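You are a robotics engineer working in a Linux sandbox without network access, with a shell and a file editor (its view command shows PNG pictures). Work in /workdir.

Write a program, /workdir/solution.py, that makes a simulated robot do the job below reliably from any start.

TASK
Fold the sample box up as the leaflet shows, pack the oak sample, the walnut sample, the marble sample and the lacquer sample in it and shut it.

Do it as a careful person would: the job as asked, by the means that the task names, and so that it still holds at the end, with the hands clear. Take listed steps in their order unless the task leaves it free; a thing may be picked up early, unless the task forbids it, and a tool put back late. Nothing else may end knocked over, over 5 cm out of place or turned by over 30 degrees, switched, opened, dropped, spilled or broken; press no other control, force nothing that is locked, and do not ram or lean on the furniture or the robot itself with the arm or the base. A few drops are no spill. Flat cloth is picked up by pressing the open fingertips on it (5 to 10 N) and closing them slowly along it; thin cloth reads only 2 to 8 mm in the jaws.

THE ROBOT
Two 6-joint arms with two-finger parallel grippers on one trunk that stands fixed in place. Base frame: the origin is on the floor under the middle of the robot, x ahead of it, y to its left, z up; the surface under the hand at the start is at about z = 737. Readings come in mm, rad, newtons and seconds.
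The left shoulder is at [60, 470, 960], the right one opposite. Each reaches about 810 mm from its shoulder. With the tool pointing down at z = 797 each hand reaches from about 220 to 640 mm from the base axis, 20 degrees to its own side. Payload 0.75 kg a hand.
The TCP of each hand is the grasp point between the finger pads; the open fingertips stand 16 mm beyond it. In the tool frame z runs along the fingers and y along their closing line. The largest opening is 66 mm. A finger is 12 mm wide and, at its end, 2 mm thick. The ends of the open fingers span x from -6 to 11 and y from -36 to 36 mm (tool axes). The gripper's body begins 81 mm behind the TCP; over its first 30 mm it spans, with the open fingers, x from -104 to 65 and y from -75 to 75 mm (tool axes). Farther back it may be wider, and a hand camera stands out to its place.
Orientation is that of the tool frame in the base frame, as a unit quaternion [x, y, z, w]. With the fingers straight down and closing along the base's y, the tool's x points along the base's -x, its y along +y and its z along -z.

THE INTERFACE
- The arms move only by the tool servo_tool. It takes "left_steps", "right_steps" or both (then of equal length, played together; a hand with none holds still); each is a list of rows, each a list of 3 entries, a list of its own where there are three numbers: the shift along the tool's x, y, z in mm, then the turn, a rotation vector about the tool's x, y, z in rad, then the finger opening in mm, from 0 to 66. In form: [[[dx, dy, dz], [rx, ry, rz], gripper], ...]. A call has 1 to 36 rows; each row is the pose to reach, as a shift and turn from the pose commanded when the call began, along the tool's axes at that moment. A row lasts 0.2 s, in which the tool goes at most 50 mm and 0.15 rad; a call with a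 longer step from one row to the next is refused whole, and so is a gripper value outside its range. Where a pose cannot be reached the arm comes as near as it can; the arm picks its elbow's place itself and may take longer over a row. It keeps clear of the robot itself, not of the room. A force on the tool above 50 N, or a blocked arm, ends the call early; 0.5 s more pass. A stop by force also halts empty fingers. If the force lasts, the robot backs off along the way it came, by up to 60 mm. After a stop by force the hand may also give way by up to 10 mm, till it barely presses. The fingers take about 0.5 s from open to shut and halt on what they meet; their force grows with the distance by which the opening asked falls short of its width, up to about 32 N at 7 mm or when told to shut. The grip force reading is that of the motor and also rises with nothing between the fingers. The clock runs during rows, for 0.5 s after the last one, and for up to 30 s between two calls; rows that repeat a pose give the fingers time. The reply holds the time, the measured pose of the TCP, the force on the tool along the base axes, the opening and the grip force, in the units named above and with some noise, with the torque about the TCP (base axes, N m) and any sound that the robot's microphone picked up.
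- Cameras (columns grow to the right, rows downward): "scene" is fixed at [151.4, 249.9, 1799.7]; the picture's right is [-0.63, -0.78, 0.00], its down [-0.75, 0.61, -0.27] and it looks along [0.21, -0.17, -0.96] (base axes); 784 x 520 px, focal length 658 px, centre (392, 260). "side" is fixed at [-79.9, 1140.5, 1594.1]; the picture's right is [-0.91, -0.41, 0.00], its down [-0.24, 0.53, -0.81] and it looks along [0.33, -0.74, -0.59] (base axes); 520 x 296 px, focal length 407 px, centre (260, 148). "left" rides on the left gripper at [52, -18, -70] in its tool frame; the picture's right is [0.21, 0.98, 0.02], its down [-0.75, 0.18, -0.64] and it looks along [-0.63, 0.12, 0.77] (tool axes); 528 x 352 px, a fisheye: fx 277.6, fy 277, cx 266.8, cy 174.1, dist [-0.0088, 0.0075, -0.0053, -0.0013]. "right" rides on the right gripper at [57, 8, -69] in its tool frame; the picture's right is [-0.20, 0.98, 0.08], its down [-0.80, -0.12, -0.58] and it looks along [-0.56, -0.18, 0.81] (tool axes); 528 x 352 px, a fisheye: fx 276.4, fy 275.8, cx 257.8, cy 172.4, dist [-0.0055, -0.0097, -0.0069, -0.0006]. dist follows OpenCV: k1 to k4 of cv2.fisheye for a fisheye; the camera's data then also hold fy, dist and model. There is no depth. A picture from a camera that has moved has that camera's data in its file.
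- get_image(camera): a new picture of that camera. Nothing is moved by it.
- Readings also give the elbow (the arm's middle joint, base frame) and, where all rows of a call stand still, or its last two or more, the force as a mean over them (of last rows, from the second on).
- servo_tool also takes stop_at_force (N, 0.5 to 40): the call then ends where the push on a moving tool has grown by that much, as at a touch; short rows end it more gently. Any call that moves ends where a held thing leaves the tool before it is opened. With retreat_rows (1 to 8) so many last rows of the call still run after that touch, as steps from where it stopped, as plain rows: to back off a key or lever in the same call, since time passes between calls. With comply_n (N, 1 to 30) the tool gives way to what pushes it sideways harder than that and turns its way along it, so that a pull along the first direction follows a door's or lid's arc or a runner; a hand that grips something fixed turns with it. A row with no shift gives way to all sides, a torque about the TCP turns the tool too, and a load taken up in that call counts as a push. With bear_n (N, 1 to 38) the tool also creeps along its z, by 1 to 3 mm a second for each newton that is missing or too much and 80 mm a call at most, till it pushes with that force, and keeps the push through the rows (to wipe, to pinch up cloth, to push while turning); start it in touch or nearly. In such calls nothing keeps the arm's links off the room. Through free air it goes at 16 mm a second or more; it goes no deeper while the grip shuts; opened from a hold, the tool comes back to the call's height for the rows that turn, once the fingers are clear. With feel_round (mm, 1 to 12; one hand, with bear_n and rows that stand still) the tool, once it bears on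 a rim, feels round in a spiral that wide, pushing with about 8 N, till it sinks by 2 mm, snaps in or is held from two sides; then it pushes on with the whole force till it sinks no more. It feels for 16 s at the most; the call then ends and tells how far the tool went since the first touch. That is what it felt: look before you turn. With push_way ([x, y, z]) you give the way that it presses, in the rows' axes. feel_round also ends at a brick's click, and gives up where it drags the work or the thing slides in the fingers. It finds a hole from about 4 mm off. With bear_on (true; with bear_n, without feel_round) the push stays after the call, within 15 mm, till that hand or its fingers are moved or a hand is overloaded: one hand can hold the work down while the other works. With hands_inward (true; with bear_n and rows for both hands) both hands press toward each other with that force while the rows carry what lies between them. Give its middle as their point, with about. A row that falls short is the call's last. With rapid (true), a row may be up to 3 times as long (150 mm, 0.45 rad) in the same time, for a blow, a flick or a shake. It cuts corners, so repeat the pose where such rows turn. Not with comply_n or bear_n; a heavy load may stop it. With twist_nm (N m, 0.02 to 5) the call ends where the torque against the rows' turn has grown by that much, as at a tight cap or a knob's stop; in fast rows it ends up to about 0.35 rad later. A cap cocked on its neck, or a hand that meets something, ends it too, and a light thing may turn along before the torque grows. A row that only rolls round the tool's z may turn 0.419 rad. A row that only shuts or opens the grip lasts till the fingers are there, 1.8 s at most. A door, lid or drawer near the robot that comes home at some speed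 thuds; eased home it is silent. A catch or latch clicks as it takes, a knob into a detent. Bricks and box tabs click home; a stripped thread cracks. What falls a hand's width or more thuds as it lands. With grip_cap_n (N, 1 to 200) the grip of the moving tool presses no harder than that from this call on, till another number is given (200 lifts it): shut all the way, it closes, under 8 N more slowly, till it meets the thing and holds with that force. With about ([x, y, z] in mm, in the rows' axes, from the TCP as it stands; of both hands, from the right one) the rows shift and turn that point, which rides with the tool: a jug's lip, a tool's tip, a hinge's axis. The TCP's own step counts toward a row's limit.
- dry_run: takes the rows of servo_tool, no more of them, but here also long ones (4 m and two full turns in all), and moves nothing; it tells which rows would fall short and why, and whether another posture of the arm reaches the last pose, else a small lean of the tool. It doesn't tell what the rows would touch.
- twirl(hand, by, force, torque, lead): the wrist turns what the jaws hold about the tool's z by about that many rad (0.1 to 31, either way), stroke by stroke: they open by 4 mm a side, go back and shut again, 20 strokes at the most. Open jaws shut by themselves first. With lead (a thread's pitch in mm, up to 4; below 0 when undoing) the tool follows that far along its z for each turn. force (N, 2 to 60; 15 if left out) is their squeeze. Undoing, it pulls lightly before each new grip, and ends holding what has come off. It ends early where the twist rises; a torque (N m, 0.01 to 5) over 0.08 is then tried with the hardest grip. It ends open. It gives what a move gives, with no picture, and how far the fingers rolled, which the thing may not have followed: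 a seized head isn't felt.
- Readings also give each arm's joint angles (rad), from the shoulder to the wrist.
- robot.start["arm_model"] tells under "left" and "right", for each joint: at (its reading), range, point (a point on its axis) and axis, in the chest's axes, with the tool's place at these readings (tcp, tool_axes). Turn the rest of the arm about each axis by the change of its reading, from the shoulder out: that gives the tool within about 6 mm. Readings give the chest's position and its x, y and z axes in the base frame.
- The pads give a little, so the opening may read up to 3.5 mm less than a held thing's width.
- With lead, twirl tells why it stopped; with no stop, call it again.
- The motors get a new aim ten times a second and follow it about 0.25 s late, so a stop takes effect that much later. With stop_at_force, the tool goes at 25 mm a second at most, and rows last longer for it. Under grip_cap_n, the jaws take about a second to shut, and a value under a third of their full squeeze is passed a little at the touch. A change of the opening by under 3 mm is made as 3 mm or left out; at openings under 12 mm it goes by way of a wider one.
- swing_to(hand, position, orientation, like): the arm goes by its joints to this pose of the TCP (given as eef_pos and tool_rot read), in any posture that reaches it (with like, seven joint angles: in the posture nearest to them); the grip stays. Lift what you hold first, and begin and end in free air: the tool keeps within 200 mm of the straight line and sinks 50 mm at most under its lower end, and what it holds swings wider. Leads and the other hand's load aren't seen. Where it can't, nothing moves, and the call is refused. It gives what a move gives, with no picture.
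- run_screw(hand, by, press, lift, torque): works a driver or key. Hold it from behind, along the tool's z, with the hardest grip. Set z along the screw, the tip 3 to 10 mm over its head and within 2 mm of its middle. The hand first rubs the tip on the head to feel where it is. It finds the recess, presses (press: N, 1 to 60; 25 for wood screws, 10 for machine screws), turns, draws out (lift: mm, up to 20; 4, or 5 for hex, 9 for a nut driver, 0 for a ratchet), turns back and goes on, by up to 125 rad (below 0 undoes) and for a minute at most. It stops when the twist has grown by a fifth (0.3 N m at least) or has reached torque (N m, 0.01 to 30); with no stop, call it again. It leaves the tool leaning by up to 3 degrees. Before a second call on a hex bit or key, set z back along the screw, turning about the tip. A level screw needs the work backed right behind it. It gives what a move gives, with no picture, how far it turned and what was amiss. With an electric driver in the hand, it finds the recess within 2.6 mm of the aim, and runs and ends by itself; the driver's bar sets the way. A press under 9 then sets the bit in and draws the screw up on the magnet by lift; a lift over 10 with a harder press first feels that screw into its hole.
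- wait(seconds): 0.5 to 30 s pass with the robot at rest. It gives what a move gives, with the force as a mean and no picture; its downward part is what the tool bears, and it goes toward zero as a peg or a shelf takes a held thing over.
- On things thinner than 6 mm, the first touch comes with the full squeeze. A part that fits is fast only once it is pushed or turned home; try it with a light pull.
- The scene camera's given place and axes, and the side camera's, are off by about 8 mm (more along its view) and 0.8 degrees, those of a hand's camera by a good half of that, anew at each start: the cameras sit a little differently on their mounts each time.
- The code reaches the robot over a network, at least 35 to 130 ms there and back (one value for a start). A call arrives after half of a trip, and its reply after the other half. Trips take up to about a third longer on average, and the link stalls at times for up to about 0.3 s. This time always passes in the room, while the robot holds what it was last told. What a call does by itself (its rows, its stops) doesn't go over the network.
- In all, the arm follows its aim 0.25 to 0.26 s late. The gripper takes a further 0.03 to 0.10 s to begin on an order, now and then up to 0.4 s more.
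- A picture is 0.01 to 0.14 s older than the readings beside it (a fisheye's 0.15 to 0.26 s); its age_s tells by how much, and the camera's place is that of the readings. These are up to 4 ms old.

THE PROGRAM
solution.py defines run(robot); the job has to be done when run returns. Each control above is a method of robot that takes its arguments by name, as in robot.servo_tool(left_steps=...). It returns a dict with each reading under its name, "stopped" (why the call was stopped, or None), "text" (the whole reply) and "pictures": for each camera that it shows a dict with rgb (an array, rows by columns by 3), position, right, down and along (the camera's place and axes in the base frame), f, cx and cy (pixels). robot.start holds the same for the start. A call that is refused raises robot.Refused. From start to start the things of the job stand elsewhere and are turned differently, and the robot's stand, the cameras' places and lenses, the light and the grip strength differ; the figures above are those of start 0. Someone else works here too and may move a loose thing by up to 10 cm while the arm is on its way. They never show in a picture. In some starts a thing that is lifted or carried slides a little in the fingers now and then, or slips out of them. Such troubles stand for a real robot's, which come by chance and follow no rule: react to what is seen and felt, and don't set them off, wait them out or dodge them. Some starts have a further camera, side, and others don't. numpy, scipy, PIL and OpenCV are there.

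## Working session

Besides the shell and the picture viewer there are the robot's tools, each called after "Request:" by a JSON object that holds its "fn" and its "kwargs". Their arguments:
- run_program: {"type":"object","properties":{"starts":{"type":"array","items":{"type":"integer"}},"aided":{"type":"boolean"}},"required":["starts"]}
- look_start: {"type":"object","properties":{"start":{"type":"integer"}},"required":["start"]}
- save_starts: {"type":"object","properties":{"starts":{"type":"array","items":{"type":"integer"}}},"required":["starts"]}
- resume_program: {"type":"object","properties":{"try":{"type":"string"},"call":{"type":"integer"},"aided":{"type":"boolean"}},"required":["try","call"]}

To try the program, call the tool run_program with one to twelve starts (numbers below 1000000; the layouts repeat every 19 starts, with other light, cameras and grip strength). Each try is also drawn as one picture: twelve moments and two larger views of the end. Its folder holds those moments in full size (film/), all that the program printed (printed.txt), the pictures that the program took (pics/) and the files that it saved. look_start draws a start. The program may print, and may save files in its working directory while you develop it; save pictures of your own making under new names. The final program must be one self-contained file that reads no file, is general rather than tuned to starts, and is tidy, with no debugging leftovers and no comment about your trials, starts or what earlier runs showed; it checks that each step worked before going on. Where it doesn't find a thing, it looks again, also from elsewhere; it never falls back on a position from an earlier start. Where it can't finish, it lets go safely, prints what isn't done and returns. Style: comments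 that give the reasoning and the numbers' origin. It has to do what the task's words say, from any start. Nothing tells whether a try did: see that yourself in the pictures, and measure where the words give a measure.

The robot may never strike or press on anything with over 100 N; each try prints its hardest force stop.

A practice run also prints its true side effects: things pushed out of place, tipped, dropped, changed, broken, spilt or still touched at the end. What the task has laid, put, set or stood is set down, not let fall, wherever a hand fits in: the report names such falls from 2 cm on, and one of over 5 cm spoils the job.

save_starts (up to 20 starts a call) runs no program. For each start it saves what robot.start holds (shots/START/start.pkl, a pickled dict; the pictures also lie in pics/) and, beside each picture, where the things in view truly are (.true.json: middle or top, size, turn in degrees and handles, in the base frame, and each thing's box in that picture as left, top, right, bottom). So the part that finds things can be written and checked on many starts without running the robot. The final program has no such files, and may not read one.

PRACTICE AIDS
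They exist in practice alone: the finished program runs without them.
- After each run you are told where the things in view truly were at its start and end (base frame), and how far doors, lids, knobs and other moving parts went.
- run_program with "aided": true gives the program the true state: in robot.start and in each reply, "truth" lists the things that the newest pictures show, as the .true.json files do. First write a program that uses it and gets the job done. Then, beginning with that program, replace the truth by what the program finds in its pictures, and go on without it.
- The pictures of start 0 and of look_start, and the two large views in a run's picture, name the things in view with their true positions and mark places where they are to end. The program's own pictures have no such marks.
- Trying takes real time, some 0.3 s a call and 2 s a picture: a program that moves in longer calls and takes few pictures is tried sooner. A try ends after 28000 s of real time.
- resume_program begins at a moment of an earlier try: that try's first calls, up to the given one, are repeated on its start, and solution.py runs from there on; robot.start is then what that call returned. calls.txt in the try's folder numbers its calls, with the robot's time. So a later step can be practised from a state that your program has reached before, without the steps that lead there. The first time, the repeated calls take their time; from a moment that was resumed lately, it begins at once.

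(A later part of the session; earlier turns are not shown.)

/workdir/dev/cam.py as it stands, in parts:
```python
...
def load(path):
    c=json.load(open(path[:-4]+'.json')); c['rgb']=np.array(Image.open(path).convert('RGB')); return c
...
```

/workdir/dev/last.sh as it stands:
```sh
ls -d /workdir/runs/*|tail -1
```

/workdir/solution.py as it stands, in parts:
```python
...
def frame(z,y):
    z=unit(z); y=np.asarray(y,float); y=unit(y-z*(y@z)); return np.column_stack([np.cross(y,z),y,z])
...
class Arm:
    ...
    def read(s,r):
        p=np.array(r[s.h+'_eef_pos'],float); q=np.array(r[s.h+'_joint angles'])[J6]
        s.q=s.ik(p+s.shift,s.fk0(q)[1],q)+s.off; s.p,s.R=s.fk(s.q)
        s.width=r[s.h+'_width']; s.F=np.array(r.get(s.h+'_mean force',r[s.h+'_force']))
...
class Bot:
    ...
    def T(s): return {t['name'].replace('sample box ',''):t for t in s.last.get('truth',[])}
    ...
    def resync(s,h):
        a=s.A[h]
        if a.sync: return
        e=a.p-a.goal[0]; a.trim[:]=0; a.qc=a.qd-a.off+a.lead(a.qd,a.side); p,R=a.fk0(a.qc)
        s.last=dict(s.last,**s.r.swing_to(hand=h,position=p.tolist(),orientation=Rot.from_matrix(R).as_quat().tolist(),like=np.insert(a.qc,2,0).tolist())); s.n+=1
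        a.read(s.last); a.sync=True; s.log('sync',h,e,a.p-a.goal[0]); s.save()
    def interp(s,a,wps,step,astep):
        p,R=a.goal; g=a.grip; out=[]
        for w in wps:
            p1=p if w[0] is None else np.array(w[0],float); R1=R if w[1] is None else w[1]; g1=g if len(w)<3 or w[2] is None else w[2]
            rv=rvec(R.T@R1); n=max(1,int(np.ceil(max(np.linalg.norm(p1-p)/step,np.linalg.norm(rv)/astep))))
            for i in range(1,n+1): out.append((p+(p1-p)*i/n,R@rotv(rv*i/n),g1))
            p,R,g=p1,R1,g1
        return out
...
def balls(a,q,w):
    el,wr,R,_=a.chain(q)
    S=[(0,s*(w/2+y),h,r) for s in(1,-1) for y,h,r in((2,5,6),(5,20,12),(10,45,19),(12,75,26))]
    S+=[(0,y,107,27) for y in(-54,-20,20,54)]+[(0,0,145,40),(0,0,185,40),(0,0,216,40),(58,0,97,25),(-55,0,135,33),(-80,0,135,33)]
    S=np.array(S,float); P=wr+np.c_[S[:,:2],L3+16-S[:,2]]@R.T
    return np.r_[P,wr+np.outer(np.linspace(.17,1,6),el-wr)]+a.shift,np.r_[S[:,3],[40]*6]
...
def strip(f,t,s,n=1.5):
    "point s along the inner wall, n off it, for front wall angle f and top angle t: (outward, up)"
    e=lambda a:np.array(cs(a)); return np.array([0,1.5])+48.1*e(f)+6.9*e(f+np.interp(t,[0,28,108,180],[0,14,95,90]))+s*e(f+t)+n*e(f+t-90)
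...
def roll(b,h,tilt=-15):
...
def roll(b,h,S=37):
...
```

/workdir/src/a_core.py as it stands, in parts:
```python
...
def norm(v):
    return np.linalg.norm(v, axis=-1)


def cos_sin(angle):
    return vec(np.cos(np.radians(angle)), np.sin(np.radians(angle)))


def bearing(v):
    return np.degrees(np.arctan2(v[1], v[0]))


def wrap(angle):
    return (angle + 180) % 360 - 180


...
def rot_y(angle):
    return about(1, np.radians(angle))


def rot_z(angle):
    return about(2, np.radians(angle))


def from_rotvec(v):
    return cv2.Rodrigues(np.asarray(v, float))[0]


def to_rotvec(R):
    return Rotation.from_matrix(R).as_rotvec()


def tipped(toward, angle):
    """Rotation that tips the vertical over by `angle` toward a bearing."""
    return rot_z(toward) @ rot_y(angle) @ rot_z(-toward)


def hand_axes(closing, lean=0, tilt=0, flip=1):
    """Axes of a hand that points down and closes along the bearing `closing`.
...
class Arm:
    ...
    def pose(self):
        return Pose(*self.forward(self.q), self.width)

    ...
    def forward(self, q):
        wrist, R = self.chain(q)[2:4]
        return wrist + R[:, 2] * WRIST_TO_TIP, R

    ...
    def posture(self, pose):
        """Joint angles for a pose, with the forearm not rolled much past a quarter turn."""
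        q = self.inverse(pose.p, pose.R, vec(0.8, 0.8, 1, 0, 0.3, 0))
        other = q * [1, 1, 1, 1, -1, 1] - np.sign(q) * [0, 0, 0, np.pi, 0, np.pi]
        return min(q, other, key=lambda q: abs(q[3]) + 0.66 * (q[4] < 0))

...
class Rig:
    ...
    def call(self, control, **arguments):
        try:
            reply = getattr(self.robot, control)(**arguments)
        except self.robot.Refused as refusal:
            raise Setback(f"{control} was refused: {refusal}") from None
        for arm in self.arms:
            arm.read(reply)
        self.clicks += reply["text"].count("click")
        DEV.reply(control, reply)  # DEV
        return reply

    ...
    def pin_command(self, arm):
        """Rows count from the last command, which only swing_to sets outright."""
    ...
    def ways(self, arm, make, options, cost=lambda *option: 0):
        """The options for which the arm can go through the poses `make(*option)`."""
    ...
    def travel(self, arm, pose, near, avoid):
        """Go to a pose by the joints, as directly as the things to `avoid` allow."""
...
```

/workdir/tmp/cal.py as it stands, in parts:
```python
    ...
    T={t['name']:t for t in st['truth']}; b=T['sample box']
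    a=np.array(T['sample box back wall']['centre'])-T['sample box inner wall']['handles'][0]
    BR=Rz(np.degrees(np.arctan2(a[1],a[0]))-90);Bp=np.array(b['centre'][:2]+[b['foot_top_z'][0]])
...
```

```bash
cd /workdir && cat > src/b_vision.py <<'E'


# ---------------------------------------------------------------- pictures

def sample_at(image, uv, outside=0):
    """The image's values at pixel places of the shape (rows, columns, 2)."""
    return cv2.remap(image, uv.astype(np.float32), None, cv2.INTER_LINEAR,
                     borderMode=cv2.BORDER_CONSTANT, borderValue=outside)


class View:
    """A picture, the place of its camera, and which pixels the robot itself hides."""

    def __init__(self, picture, rig, arm=None):
        self.arm = arm
        self.rgb = np.asarray(picture["rgb"])
        self.focal = vec(picture["f"], picture.get("fy", picture["f"]))
        self.centre = vec(picture["cx"], picture["cy"]) - 0.5  # to pixel middles
        self.fisheye = picture["dist"] if picture.get("model") == "fisheye" else None
        self.p = vec(*picture["position"])
        self.R = from_rotvec(to_rotvec(vec(picture["right"], picture["down"], picture["along"]).T))
        self.robot_balls = np.vstack([other.balls(other.q, other.width)
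                                      for other in rig.arms if other is not arm])
        if arm:
            self.reading, self.width = arm.reading, arm.width
            tip, R = arm.forward(arm.reading)
            self.on_tool = R.T @ (self.p - tip + arm.shift), R.T @ self.R
        self.table_tint = None
        self.locate()
        self.develop()

    def locate(self):
        """Place a hand's camera by the arm's calibration."""
        if self.arm:
            tip, R = self.arm.forward(self.reading + self.arm.offset)
            self.p = tip + R @ (self.on_tool[0] + self.arm.mount[:3])
            self.R = R @ from_rotvec(self.arm.mount[3:]) @ self.on_tool[1]

    def develop(self):
        """Colour ratios, which shadows hardly change, and the mask of hidden pixels."""
        smooth = cv2.GaussianBlur(self.rgb.astype(np.float32), (0, 0), 0.7)
        logs = np.log(smooth + 6)
        self.light = logs.mean(axis=2)
        self.tint = logs[..., ::2] - logs[..., 1:2]  # red and blue against green
        self.red_less_blue = smooth[..., 0] - smooth[..., 2]
        rows, columns = self.light.shape
        pixels = np.dstack(np.meshgrid(np.arange(0.5, columns, 2), np.arange(0.5, rows, 2)))
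        rays = self.rays(pixels)
        to_balls = self.robot_balls[:, :3] - self.p
        tangent = np.sqrt(np.maximum(norm(to_balls) ** 2 - (self.robot_balls[:, 3] + 6) ** 2, 0))
        hidden = (rays @ to_balls.T > tangent).any(axis=2)
        for level in (PLATFORM_LOW, PLATFORM_HIGH):
            x = self.p[0] + rays[..., 0] * (level - self.p[2]) / np.minimum(rays[..., 2], -1e-3)
            hidden |= (x < PLATFORM_X + 6) & (self.p[2] > level)
        if self.fisheye:
            hidden |= norm((pixels - self.centre) / self.focal) > 1.0  # the lens's dark rim
        self.hidden = cv2.resize(hidden.astype(np.float32), (columns, rows))
        if self.arm:
            self.hide_fingers()

    def hide_fingers(self):
        for k in (1, -1):
            rings = []
            for height in np.r_[-4, 0:100:6]:
                across = np.interp(height, [0, 55, 70, 95], [6, 22, 31, 25]) + 4
                thick = np.interp(height, [0, 45, 70], [2, 20, 25]) + 4
                ring = vec(*[(x, k * (self.width / 2 + y), -height)
                             for x in (-across, 0, across) for y in (-4, thick / 2, thick)])
                rings.append(self.lens((ring - self.on_tool[0]) @ self.on_tool[1]))
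            for pair in zip(rings, rings[1:]):
                cv2.fillConvexPoly(self.hidden, cv2.convexHull(np.vstack(pair).astype(np.int32)), 1)

    def stretch(self, angle):
        """The fisheye's distortion factor at an angle off its axis."""
        return np.polyval([*self.fisheye[::-1], 1], np.minimum(angle, 1.3) ** 2)

    def lens(self, points):
        if self.fisheye:
            off_axis = np.hypot(points[..., 0], points[..., 1]) + 1e-9
            angle = np.arctan2(off_axis, points[..., 2])
            scale = angle * self.stretch(angle) / off_axis
        else:
            scale = 1 / np.maximum(points[..., 2], 1)
        return self.centre + self.focal * points[..., :2] * scale[..., None]

    def project(self, points):
        return self.lens((points - self.p) @ self.R)

    def rays(self, uv):
        flat = (uv - self.centre) / self.focal
        size = norm(flat)[..., None] + 1e-9
        angle = size / self.stretch(size / self.stretch(size)) if self.fisheye else np.arctan(size)
        return np.concatenate([flat / size * np.sin(angle), np.cos(angle)], -1) @ self.R.T

    def learn_table(self, points):
        """The table's tint in this picture: that of the bluer of the given places."""
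        uv = self.project(points)
        tints = sample_at(self.tint, uv)[sample_at(self.hidden, uv, 1) == 0]
        if len(tints) > 100:
            warmth = tints[:, 0] - tints[:, 1]
            self.table_tint = np.median(tints[warmth < np.percentile(warmth, 6) + 0.22], axis=0)
        return self.table_tint

    def warmth(self):
        """How much redder than the blue table a pixel is; card has about 1, grey 0.5."""
        return (self.tint - self.table_tint) @ np.float32([1, -1])

    def card(self):
        """1 where the picture shows card, -1 where it shows the table, else about 0."""
        return np.interp(self.warmth(), [0.15, 0.35, 0.55, 0.75], [-1, 0, 0, 1]).astype(
            np.float32) * (self.hidden == 0)


# ---------------------------------------------------------------- the blank

# The blank as measured in calibrated pictures of it. Each panel has the panel it
# hangs on, the bearing in which it leaves its crease, the crease's distance from the
# origin along that bearing, and its outline in the flat blank.
Panel = namedtuple("Panel", "parent outward crease outline")
CARD = 3.0  # thickness; the creases lie halfway through it


def mirrored(half):
    return half + [(-x, y) for x, y in half[::-1]]


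def cut_panels():
    panels = {
        "floor": Panel(None, 0, 0, mirrored([(91.5, -86.5), (91.5, 86.5)])),
        "front wall": Panel("floor", -90, 86.5, mirrored([(91.5, -134.6), (91.5, -86.5)])),
        "wall top": Panel("front wall", -90, 134.6, mirrored([(86.5, -141.5), (86.5, -134.6)])),
        "inner wall": Panel("wall top", -90, 141.5, mirrored(
            [(32, -188), (35, -191), (65, -191), (68, -188), (86.5, -188), (86.5, -141.5)])),
        "back wall": Panel("floor", 90, 86.5, mirrored([(91.5, 86.5), (91.5, 134.5)])),
        "lid": Panel("back wall", 90, 134.5, mirrored([(87, 134.5), (87, 297)])),
        "flap": Panel("lid", 90, 297, mirrored([(82, 297), (70, 336.7)])),
    }
    pairs = {
        "side": Panel("floor", 0, 91.5, [(91.5, -83), (139.5, -83), (139.5, 83), (91.5, 83)]),
        "front ear": Panel("side", -90, 83, [(93.5, -143.7), (126, -143.7), (137.5, -123),
                                             (137.5, -83), (93.5, -83)]),
        "back ear": Panel("side", 90, 83, [(93.5, 83), (137.5, 83), (137.5, 120),
                                           (127, 137.7), (93.5, 137.7)]),
        "wing": Panel("lid", 0, 87, [(87, 140), (97, 143), (106, 151), (115, 162),
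                                     (127, 182), (127, 275), (87, 288)]),
    }
    for name, (parent, outward, crease, outline) in pairs.items():
        for which in ("right ", "left "):
            panels[which + name] = Panel(which + parent if parent in pairs else parent,
                                         outward, crease, outline)
            outward, outline = wrap(180 - outward), [(-x, y) for x, y in outline[::-1]]
    return panels


def rim_points():
    """Points about 5 mm apart round every panel, their outward normals, their panels."""
    points, normals, owners = [], [], []
    for index, panel in enumerate(PANELS.values()):
        corners = np.array([(x, y, CARD / 2) for x, y in panel.outline])
        for a, b in zip(corners, np.roll(corners, -1, axis=0)):
            for point in np.linspace(a, b, int(norm(b - a) / 5) + 1, endpoint=False):
                points.append(point)
                normals.append(np.cross(b - a, UP) / norm(b - a) * (norm(point - a) > 0))
                owners.append(index)
    return np.array(points), np.array(normals), np.array(owners)


PANELS = cut_panels()
RIM, RIM_NORMAL, RIM_OWNER = rim_points()


class Blank:
    """Where the blank lies and how far each crease is folded."""

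    def __init__(self, place, yaw):
        self.place, self.yaw = np.array(place, float), yaw
        self.angle = dict.fromkeys(PANELS, 0.0)

    def to_base(self, points):
        return np.asarray(points, float) @ rot_z(self.yaw).T + self.place

    def to_box(self, points):
        return (points - self.place) @ rot_z(self.yaw)

    def frames(self):
        """For each panel the turn and shift from the flat blank to the base frame."""
        frames = {None: (rot_z(self.yaw), self.place)}
        for name, panel in PANELS.items():
            R, shift = frames[panel.parent]
            if self.angle[name]:
                fold = tipped(panel.outward, -self.angle[name])
                crease = vec(*cos_sin(panel.outward) * panel.crease, CARD / 2)
                R, shift = R @ fold, shift + R @ (crease - fold @ crease)
            frames[name] = R, shift
        return frames

    def rim(self):
        """The panels' rim points, their outward normals and the normals of their faces."""
        frames = self.frames()
        R, shift = (np.array([frames[name][k] for name in PANELS])[RIM_OWNER] for k in (0, 1))
        return (np.einsum("nij,nj->ni", R, RIM) + shift,
                np.einsum("nij,nj->ni", R, RIM_NORMAL), R[:, :, 2])


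def filled(outlines, shape):
    """Mask of the panels, given their rim points' places in a picture or a map."""
    mask = np.zeros(shape, np.uint8)
    corners = np.round(np.clip(outlines, -3000, 3000) * 8).astype(np.int32)
    for index in range(len(PANELS)):
        cv2.fillPoly(mask, [corners[RIM_OWNER == index]], 1, shift=3)
    return mask


# Rim points found in a picture: which ones, on which face, where, and the edge's normal.
Edges = namedtuple("Edges", "index face uv normal sought")


def find_edges(view, blank, search):
    """Steps from card to table within `search` pixels of the model's silhouette."""
    points, outward, faces = blank.rim()
    uv = view.project(points)
    along = view.project(points + np.cross(faces, outward)) - uv
    normal = along[:, ::-1] * [1, -1] / (norm(along)[:, None] + 1e-9)
    normal *= np.sign(((view.project(points + outward) - uv) * normal).sum(1))[:, None]
    # Of the card's two faces, the one that lies farther out makes the silhouette.
    to_face = view.project(points + faces * CARD / 2) - uv
    face = np.sign((to_face * normal).sum(1))[:, None]
    covered = filled(uv, view.light.shape).astype(np.float32)
    uv = uv + face * to_face

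    def across(steps):
        return uv[:, None] + normal[:, None] * np.asarray(steps)[:, None]

    sought = ((sample_at(covered, across([2.5, 4, 6])).max(1) < 0.3) & outward.any(1)
              & (sample_at(view.hidden, across([-4, 0, 4]), 1).max(1) == 0))
    steps = np.arange(-search - 4, search + 4.1, 0.5)
    warmth, level = sample_at(view.warmth(), across(steps)), sample_at(view.red_less_blue, across(steps))
    seen = sample_at(view.hidden, across(steps), 1) == 0
    is_step = seen[:, :-16] & seen[:, 16:] & (warmth[:, :-16] > 0.55) & (warmth[:, 16:] < 0.3)
    drop = level[:, 6:-10] - level[:, 10:-6]
    peak = (drop * is_step * (1 - 0.3 * abs(steps[8:-8]) / search)).argmax(1)
    rows = np.arange(len(peak))
    index = np.flatnonzero(sought & is_step[rows, peak] & (drop[rows, peak] > 4)
                           & (peak > 0) & (peak < drop.shape[1] - 1))
    a, b, c = (drop[index, peak[index] + k] for k in (-1, 0, 1))
    offset = steps[8:-8][peak[index]] + 0.5 * np.clip(0.5 * (a - c) / np.minimum(a - 2 * b + c, -1e-6), -1, 1)
    return Edges(index, face[index], uv[index] + normal[index] * offset[:, None], normal[index], sought.sum())


def fit(sightings, apply, spread, searches):
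    """Fit blanks to their silhouettes; `sightings` are pairs of a view and a blank.

    `apply(x)` changes blanks or calibrations by x, which is expected to be of the size
    `spread`. Returns the numbers of rim points that match and that should be seen,
    and the uncertainty that is left of x.
    """
    def misses(x):
        apply(x * spread)
        rims = {blank: blank.rim() for blank in {blank for _, blank in sightings}}
        out = []
        for (view, blank), edges in zip(sightings, found):
            points, _, faces = rims[blank]
            uv = view.project(points[edges.index] + faces[edges.index] * edges.face * CARD / 2)
            out.append(((uv - edges.uv) * edges.normal).sum(1))
        return np.concatenate(out)

    x, unit = np.zeros(len(spread)), np.eye(len(spread))
    for search in searches:
        found = [find_edges(view, blank, search) for view, blank in sightings]
        miss = misses(x)
        slopes = np.array([misses(x + 1e-3 * step) - miss for step in unit]).T / 1e-3
        for tolerance in vec(0.6, 0.3, 0.15) * search:
            # Neighbouring points share their errors, so each counts as if 1.5 px off.
            weights = 1 / (1 + (miss / tolerance) ** 2) / max(1.5, tolerance) ** 2
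            information = slopes.T * weights @ slopes + unit
            x -= np.linalg.solve(information, slopes.T @ (weights * miss) + x)
            miss = misses(x)
    DEV.fit = dict(found=found, miss=miss)  # DEV
    return ((abs(miss) < 1.2).sum(), sum(edges.sought for edges in found),
            np.sqrt(np.diag(np.linalg.inv(information))) * spread)


class Grid:
    """Square cells over a part of the table; rows go along x and columns along y."""

    def __init__(self, low, high, cell):
        self.low, self.cell = vec(*low), cell
        self.xy = np.dstack(np.meshgrid(*(np.arange(a, b, cell) for a, b in zip(low, high)), indexing="ij"))
        self.shape = self.xy.shape[:2]

    def at_height(self, z):
        return np.dstack([self.xy, np.full(self.shape, z)])

    def uv(self, points):
        return ((points[..., :2] - self.low) / self.cell)[..., ::-1]


# All that the hands can reach and what stands just beyond it.
WORK_AREA = Grid((60, -560), (900, 760), 5)


def search_blank(views, blank):
    """Put the blank where its footprint best matches the views, wherever that is."""
    grid, size = WORK_AREA, 70
    evidence = sum(sample_at(view.card(), view.project(grid.at_height(blank.place[2] + CARD))) for view in views)
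    evidence = np.pad(np.tanh(evidence), size)
    rim, best = blank.to_box(blank.rim()[0]), -np.inf
    for yaw in range(-180, 180, 4):
        inside = filled((rim @ rot_z(yaw).T)[:, 1::-1] / grid.cell + size, (2 * size + 1,) * 2)
        ring = cv2.dilate(inside, np.ones((11, 11))) - inside
        # A tan floor looks like card as well, so the table round the blank counts more.
        score = cv2.matchTemplate(evidence, np.float32(inside - 2.5 * ring), cv2.TM_CCORR)
        if score.max() > best:
            best, blank.yaw = score.max(), yaw
            blank.place[:2] = grid.xy[np.unravel_index(score.argmax(), score.shape)]


def calibrate(rig, sightings, searches):
    """Fit the flat blank's places, the table's height and both arms' errors at once."""
    blanks = list({id(blank): blank for _, blank in sightings}.values())
    places = [(blank.place.copy(), blank.yaw) for blank in blanks]
    # The hands lie 2 to 6 degrees and the cameras some millimetres off their readings.
    arm_spread = [0.04] * 6 + [1] * 3 + [4] * 3 + [0.01] * 3
    errors = np.concatenate([np.r_[arm.offset, arm.shift, arm.mount] for arm in rig.arms])

    def apply(x):
        for arm, values in zip(rig.arms, (errors + x[:30]).reshape(2, 15)):
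            arm.offset, arm.shift, arm.mount = np.split(values, [6, 9])
        for blank, (place, yaw), change in zip(blanks, places, x[31:].reshape(-1, 3)):
            blank.place, blank.yaw = place + vec(*change[:2], x[30]), yaw + change[2]
        for view, _ in sightings:
            view.locate()

    return fit(sightings, apply, vec(*arm_spread * 2, 8, *[30, 30, 6] * len(blanks)), searches)
E
cat > src/z_dev.py <<'E'
import pickle, time
class Dev:
    n=0; truth={}; f=None; t=0
    def log(s,*a):
        if s.f is None: s.f=open('log.txt','w')
        with np.printoptions(precision=1,suppress=True,linewidth=250): print(f'#{s.n}',*a,file=s.f,flush=True)
    def reply(s,control,r):
        s.n+=1; s.t=r.get('t',s.t); s.take(r)
        for l in r['text'].split('\n'):
            if l and not l.startswith(('t:','left_','right_','chest','left joints','right joints')): s.log('!!',control,l[:160])
    def take(s,r):
        s.truth=dict(s.truth,**{t['name'].replace('sample box ','').replace('lid ',''):t for t in r.get('truth',[])})
    def save(s,name,obj): pickle.dump(obj,open(name+'.pkl','wb'))
DEV=Dev()
E
cat > dev/mk.py <<'E'
"""mk.py [final] [extra.py] : build solution.py from src/*.py"""
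import sys,glob,re
final='final' in sys.argv
src=''.join(open(f).read() for f in sorted(glob.glob('/workdir/src/[a-y]_*.py')))
if final: src=''.join(l for l in src.splitlines(True) if not l.rstrip().endswith('# DEV'))
else:
    src+=open('/workdir/src/z_dev.py').read()
    for a in sys.argv[1:]: src+='\n'+(open(a).read() if a.endswith('.py') else a)+'\n'
open('/workdir/solution.py','w').write(src); compile(src,'solution.py','exec'); print(len(src.splitlines()),'lines')
E
cat > dev/load.py <<'E'
import glob,json,pickle,sys,time
for _f in sorted(glob.glob('/workdir/src/*.py')): exec(compile(open(_f).read(),_f,'exec'))
from PIL import Image
np.set_printoptions(precision=2,suppress=True,linewidth=220)
DEV.f=sys.stdout
class Fake:
    Refused=KeyError
    def __init__(s,n):
        s.start=pickle.load(open(f'/workdir/shots/{n}/start.pkl','rb')); s.T={}
        for f in glob.glob(f'/workdir/shots/{n}/pics/*.true.json'):
            for t in json.load(open(f))['things']: s.T[t['name']]=t
def sheet(ims,cols,out='/workdir/tmp/s.png'):
    ims=list(ims); ims+=[ims[0]*0]*(-len(ims)%cols)
    Image.fromarray(np.vstack([np.hstack(ims[i:i+cols]) for i in range(0,len(ims),cols)])).save(out)
E
cat > tmp/t1.py <<'E'
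exec(open('/workdir/dev/load.py').read())
for n in range(19):
    r=Fake(n); rig=Rig(r); t0=time.time()
    V=[View(p,rig,getattr(rig,k,None)) for k,p in r.start['pictures'].items()]
    V=[v for v in V if v.learn_table(WORK_AREA.at_height(737)) is not None]
    b=Blank([0,0,737],0); search_blank(V,b); T=r.T['sample box']
    c=Blank([0,0,737],0); search_blank([v for v in V if v.arm],c)
    print(n,b.place-T['centre'],b.yaw-T['yaw'],c.place-T['centre'],c.yaw-T['yaw'],np.array([v.table_tint for v in V]).ravel(),round(time.time()-t0,1))
E
python3 tmp/t1.py
```

```text
Traceback (most recent call last):
  File "/workdir/tmp/t1.py", line 4, in <module>
    V=[View(p,rig,getattr(rig,k,None)) for k,p in r.start['pictures'].items()]
       ~~~~^^^^^^^^^^^^^^^^^^^^^^^^^^^
  File "/workdir/src/b_vision.py", line 30, in __init__
    self.develop()
    ~~~~~~~~~~~~^^
  File "/workdir/src/b_vision.py", line 48, in develop
    rays = self.rays(pixels)
  File "/workdir/src/b_vision.py", line 92, in rays
    angle = size / self.stretch(size / self.stretch(size)) if self.fisheye else np.arctan(size)
                                                              ^^^^^^^^^^^^
ValueError: The truth value of an array with more than one element is ambiguous. Use a.any() or a.all()
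```

```bash
cd /workdir && sed -i 's/self.fisheye = picture\["dist"\] if/self.fisheye = list(picture["dist"]) if/' src/b_vision.py && python3 tmp/t1.py; python3 - <<'E'
import pickle
for n in range(19):
    s=pickle.load(open(f'/workdir/shots/{n}/start.pkl','rb'))
    for k,p in s['pictures'].items():
        if k in('scene','side') and 'dist' in p: print(n,k,p['dist'],p.get('model'))
E
```

```text
0 [-9. -3. -1.] 0.0 [21.  2. -1.] -4.0 [-0.31  0.1  -0.17  0.05 -0.26  0.07 -0.19  0.16] 0.3
1 [-3.  1. -1.] 0.0 [-18. -24.  -1.] 0.0 [-0.22  0.16 -0.13  0.2  -0.13  0.11 -0.13  0.18] 0.3
2 [-1.  0.  4.] -1.0 [ -1. -15.   4.] 3.0 [-0.1   0.07 -0.11  0.15 -0.13  0.09 -0.09  0.07] 0.3
3 [1. 4. 2.] 1.0 [21. -6.  2.] 1.0 [-0.15  0.04 -0.29  0.02 -0.27  0.12 -0.11  0.14] 0.3
4 [-1. -4.  4.] 2.0 [ -1. -14.   4.] 2.0 [-0.23  0.07 -0.13  0.13 -0.23  0.   -0.13  0.06] 0.3
5 [-9.  1. -9.] 0.0 [ -9. -14.  -9.] 4.0 [-0.09  0.19 -0.12  0.23 -0.13  0.1  -0.15  0.11] 0.3
6 [-5.  8. -3.] -1.0 [-15.   8.  -3.] 3.0 [-0.23  0.05 -0.3   0.05 -0.33  0.17 -0.3   0.17] 0.3
7 [ 6. -9.  3.] -1.0 [ 11. -19.   3.] 3.0 [-0.15  0.16 -0.14  0.23 -0.12  0.16 -0.12  0.16] 0.3
8 [ 1. -4.  5.] 0.0 [ -4. -14.   5.] 0.0 [-0.1   0.18 -0.17  0.09 -0.26  0.06 -0.18  0.08] 0.3
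9 [ 3.  6. -2.] -3.0 [ 8.  1. -2.] -3.0 [-0.18  0.13 -0.24  0.17 -0.13  0.18 -0.08  0.04] 0.3
10 [ 9. -8. -1.] 0.0 [-16. -18.  -1.] 8.0 [-0.22  0.14 -0.2   0.1  -0.15  0.07 -0.18  0.13] 0.3
11 [7. 0. 4.] 0.0 [  2. -15.   4.] -4.0 [-0.29  0.03 -0.29  0.06 -0.31  0.12 -0.2   0.2 ] 0.3
12 [ 10. -14.  -2.] -3.0 [25. 16. -2.] -7.0 [-0.21  0.13 -0.21  0.13 -0.14  0.18 -0.22  0.15] 0.3
13 [-1. -8.  2.] -3.0 [-16. -18.   2.] -3.0 [-0.15  0.24 -0.06  0.23 -0.07  0.14 -0.01  0.24] 0.3
14 [-9. 11. -1.] -3.0 [-4. 11. -1.] -3.0 [-0.1   0.17 -0.07  0.12 -0.12  0.14 -0.16  0.09] 0.3
15 [ 3. -4.  1.] 2.0 [13. 11.  1.] -2.0 [-0.15  0.12 -0.16  0.14 -0.12  0.14 -0.09  0.24] 0.3
16 [3. 6. 4.] -1.0 [23. 16.  4.] -1.0 [-0.23  0.14  0.04 -0.16 -0.17  0.08 -0.11  0.23] 0.3
17 [-2.  6.  5.] 1.0 [-12.  11.   5.] 1.0 [-0.28  0.12 -0.22  0.01 -0.25  0.1  -0.21  0.04] 0.3
18 [ 7. -2.  3.] -1.0 [-8. -7.  3.] 7.0 [-0.15  0.22 -0.26  0.17 -0.14  0.17 -0.21  0.22] 0.3
```

```bash
cd /workdir && cat > dev/f1.py <<'E'
def view_pose(arm, target, distance, roll, slant):
    toward = bearing(arm.shoulder - target)
    sight = tipped(toward, slant)
    R = sight @ hand_axes(toward - 90 + roll) @ rot_y(20)
    return Pose(target + sight[:, 2] * distance - R @ vec(52, 0, -84), R, OPEN)
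def run(robot):
    rig=Rig(robot); DEV.take(robot.start); t0=time.time()
    V=[View(p,rig,getattr(rig,k,None)) for k,p in robot.start['pictures'].items()]
    V=[v for v in V if v.learn_table(WORK_AREA.at_height(737)) is not None]
    b=Blank([0,0,737],0); search_blank(V,b); rec=[robot.start]
    for arm in rig.arms: rig.pin_command(arm)
    none=np.zeros((0,4))
    def home(arm):
        p=Pose(vec(290,330*arm.side,960),hand_axes(90),OPEN); rig.travel(arm,p,arm.posture(p),none)
    home(rig.right)
    for arm in rig.arms:
        for y,d,roll in((250,330,0),(70,380,-80),(-100,330,-130),(-280,380,0),(-100,300,80),(70,280,130)):
            tg=b.to_base([0,y,0])
            W=rig.ways(arm,lambda s,r:[view_pose(arm,tg,d+s*1.5,roll*r,s)],itertools.product((0,12,24,36,48),(1,.7,.4)),lambda s,r:s*.3+(1-r)*20)
            if not W: DEV.log('skip',y); continue
            w=rig.best(W,'look'); rig.travel(arm,w.poses[0],w.q,none); DEV.log(arm.pose.p-arm.goal.p,arm.goal.p,arm.q)
            rec.append(rig.call('get_image',camera=arm.name))
        home(arm)
    rec.append(rig.call('get_image',camera='scene'))
    DEV.save('rec',(rec,DEV.truth)); DEV.log(time.time()-t0,DEV.t)
E
python3 dev/mk.py dev/f1.py
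```

```text
833 lines
```

Request:
{"fn": "run_program", "kwargs": {"starts": [12], "aided": true}}

```text
start 12: the program crashed; ended at 9 s after 5 calls; force stops 0; side effects: none; picture: runs/050_start12/film.png
truly, at the start (base frame, mm): sample box middle [275.0, 244.0, 739.0], turned 43.0 degrees; oak sample middle [517.0, 18.0, 746.0], turned -51.0 degrees; sample box inside top [274.0, 245.0, 740.0], turned 43.0 degrees; walnut sample middle [426.0, 23.0, 746.0], turned -90.0 degrees; marble sample middle [566.0, 128.0, 746.0], turned -27.0 degrees; lacquer sample middle [546.0, 226.0, 746.0], turned -101.0 degrees; leaflet middle [486.0, 574.0, 870.0], turned -42.0 degrees; sample box right side middle [360.0, 323.0, 739.0], turned to 0.0 degrees (shut 90.0, open 0.0); sample box right back ear middle [284.0, 403.0, 739.0], turned to 0.0 degrees (shut 90.0, open 0.0); sample box left front ear middle [268.0, 83.0, 739.0], turned to -0.0 degrees (shut 90.0, open 0.0); sample box right front ear middle [437.0, 241.0, 739.0], turned to -0.0 degrees (shut 90.0, open 0.0); sample box inner wall middle [388.0, 123.0, 739.0], turned to 0.0 degrees (shut 90.0, open 0.0); sample box wall top middle [370.0, 143.0, 739.0], turned to -0.0 degrees (shut 90.0, open 0.0); sample box right lid wing middle [202.0, 476.0, 739.0], turned to 0.0 degrees (shut 90.0, open 0.0); sample box back wall middle [200.0, 324.0, 739.0], turned to -0.0 degrees (shut 90.0, open 0.0); sample box front wall middle [351.0, 163.0, 739.0], turned to -0.0 degrees (shut 90.0, open 0.0)
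truly, at the end (base frame, mm): sample box middle [275.0, 244.0, 739.0], turned 43.0 degrees; oak sample middle [517.0, 18.0, 746.0], turned -51.0 degrees; sample box inside top [274.0, 245.0, 740.0], turned 43.0 degrees; walnut sample middle [426.0, 23.0, 746.0], turned -90.0 degrees; marble sample middle [566.0, 128.0, 746.0], turned -27.0 degrees; lacquer sample middle [546.0, 226.0, 746.0], turned -101.0 degrees; sample box lid middle [127.0, 401.0, 739.0], turned to 0.0 degrees (shut 90.0, open 0.0); sample box right lid wing middle [202.0, 476.0, 739.0], turned to 0.0 degrees (shut 90.0, open 0.0); sample box back wall middle [200.0, 324.0, 739.0], turned to -0.0 degrees (shut 90.0, open 0.0); sample box lid flap middle [58.0, 475.0, 739.0], turned to 0.0 degrees (shut 90.0, open 0.0); sample box left lid wing middle [48.0, 331.0, 739.0], turned to 0.0 degrees (shut 90.0, open 0.0); sample box right back ear middle [284.0, 403.0, 739.0], turned to 0.0 degrees (shut 90.0, open 0.0); sample box left back ear middle [116.0, 245.0, 739.0], turned to 0.0 degrees (shut 90.0, open 0.0); sample box right side middle [360.0, 323.0, 739.0], turned to 0.0 degrees (shut 90.0, open 0.0); sample box left side middle [191.0, 164.0, 739.0], turned to 0.0 degrees (shut 90.0, open 0.0); sample box front wall middle [351.0, 163.0, 739.0], turned to -0.0 degrees (shut 90.0, open 0.0)
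truly, parts that move: sample box right side turns from 90 (shut) to 0 (open) degrees: 0 at the start, 0 to 0 on the way, 0 at the end; sample box right back ear turns from 90 (shut) to 0 (open) degrees: 0 at the start, 0 to 0 on the way, 0 at the end; sample box left front ear turns from 90 (shut) to 0 (open) degrees: -0 at the start, -0 to -0 on the way, -0 at the end; sample box right front ear turns from 90 (shut) to 0 (open) degrees: -0 at the start, -0 to -0 on the way, -0 at the end; sample box inner wall turns from 90 (shut) to 0 (open) degrees: 0 at the start, 0 to 0 on the way, 0 at the end; sample box wall top turns from 90 (shut) to 0 (open) degrees: -0 at the start, -0 to -0 on the way, -0 at the end; sample box right lid wing turns from 90 (shut) to 0 (open) degrees: 0 at the start, 0 to 0 on the way, 0 at the end; sample box back wall turns from 90 (shut) to 0 (open) degrees: -0 at the start, -0 to -0 on the way, -0 at the end
Traceback (most recent call last):
  File "solution.py", line 829, in run
    rec.append(rig.call('get_image',camera=arm.name))
               ~~~~~~~~^^^^^^^^^^^^^^^^^^^^^^^^^^^^^
  File "solution.py", line 310, in call
    arm.read(reply)
    ~~~~~~~~^^^^^^^
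  File "solution.py", line 165, in read
    q = np.delete(reply[self.name + "_joint angles"], 2)
                  ~~~~~^^^^^^^^^^^^^^^^^^^^^^^^^^^^^
KeyError: 'left_joint angles'
```

```bash
cd /workdir; cat $(dev/last.sh)/log.txt; ls -la $(dev/last.sh); df -h /workdir
```

```text
#3 plan look left (0, 1) 48 48
#4 [-0.1 -1.6  0.1] [140.4 409.4 970.3] [ 0.7 -0.6  2.4  0.   1.7  0. ]
total 1024
drwxr-xr-x  4 agent agent   4096 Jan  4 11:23 .
drwxr-xr-x 54 agent agent   4096 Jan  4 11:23 ..
-rw-r--r--  1 agent agent     90 Jan  1  1970 calls.txt
drwxr-xr-x  2 agent agent   4096 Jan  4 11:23 film
-rw-r--r--  1 agent agent 975381 Jan  1  1970 film.png
-rw-r--r--  1 agent agent    103 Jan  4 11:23 log.txt
drwxr-xr-x  2 agent agent   4096 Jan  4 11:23 pics
-rw-r--r--  1 agent agent    658 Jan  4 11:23 printed.txt
-rw-r--r--  1 agent agent  38092 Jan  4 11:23 solution.py
Filesystem      Size  Used Avail Use% Mounted on
/dev/vda        252G  1.8G   80G   3% /
```

```bash
cd /workdir && python3 - <<'E'
s=open('src/a_core.py').read()
s=s.replace('''        for arm in self.arms:
            arm.read(reply)
        self.clicks''','''        if control != "get_image":
            for arm in self.arms:
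                arm.read(reply)
        self.clicks''')
open('src/a_core.py','w').write(s)
E
python3 dev/mk.py dev/f1.py
```

```text
834 lines
```

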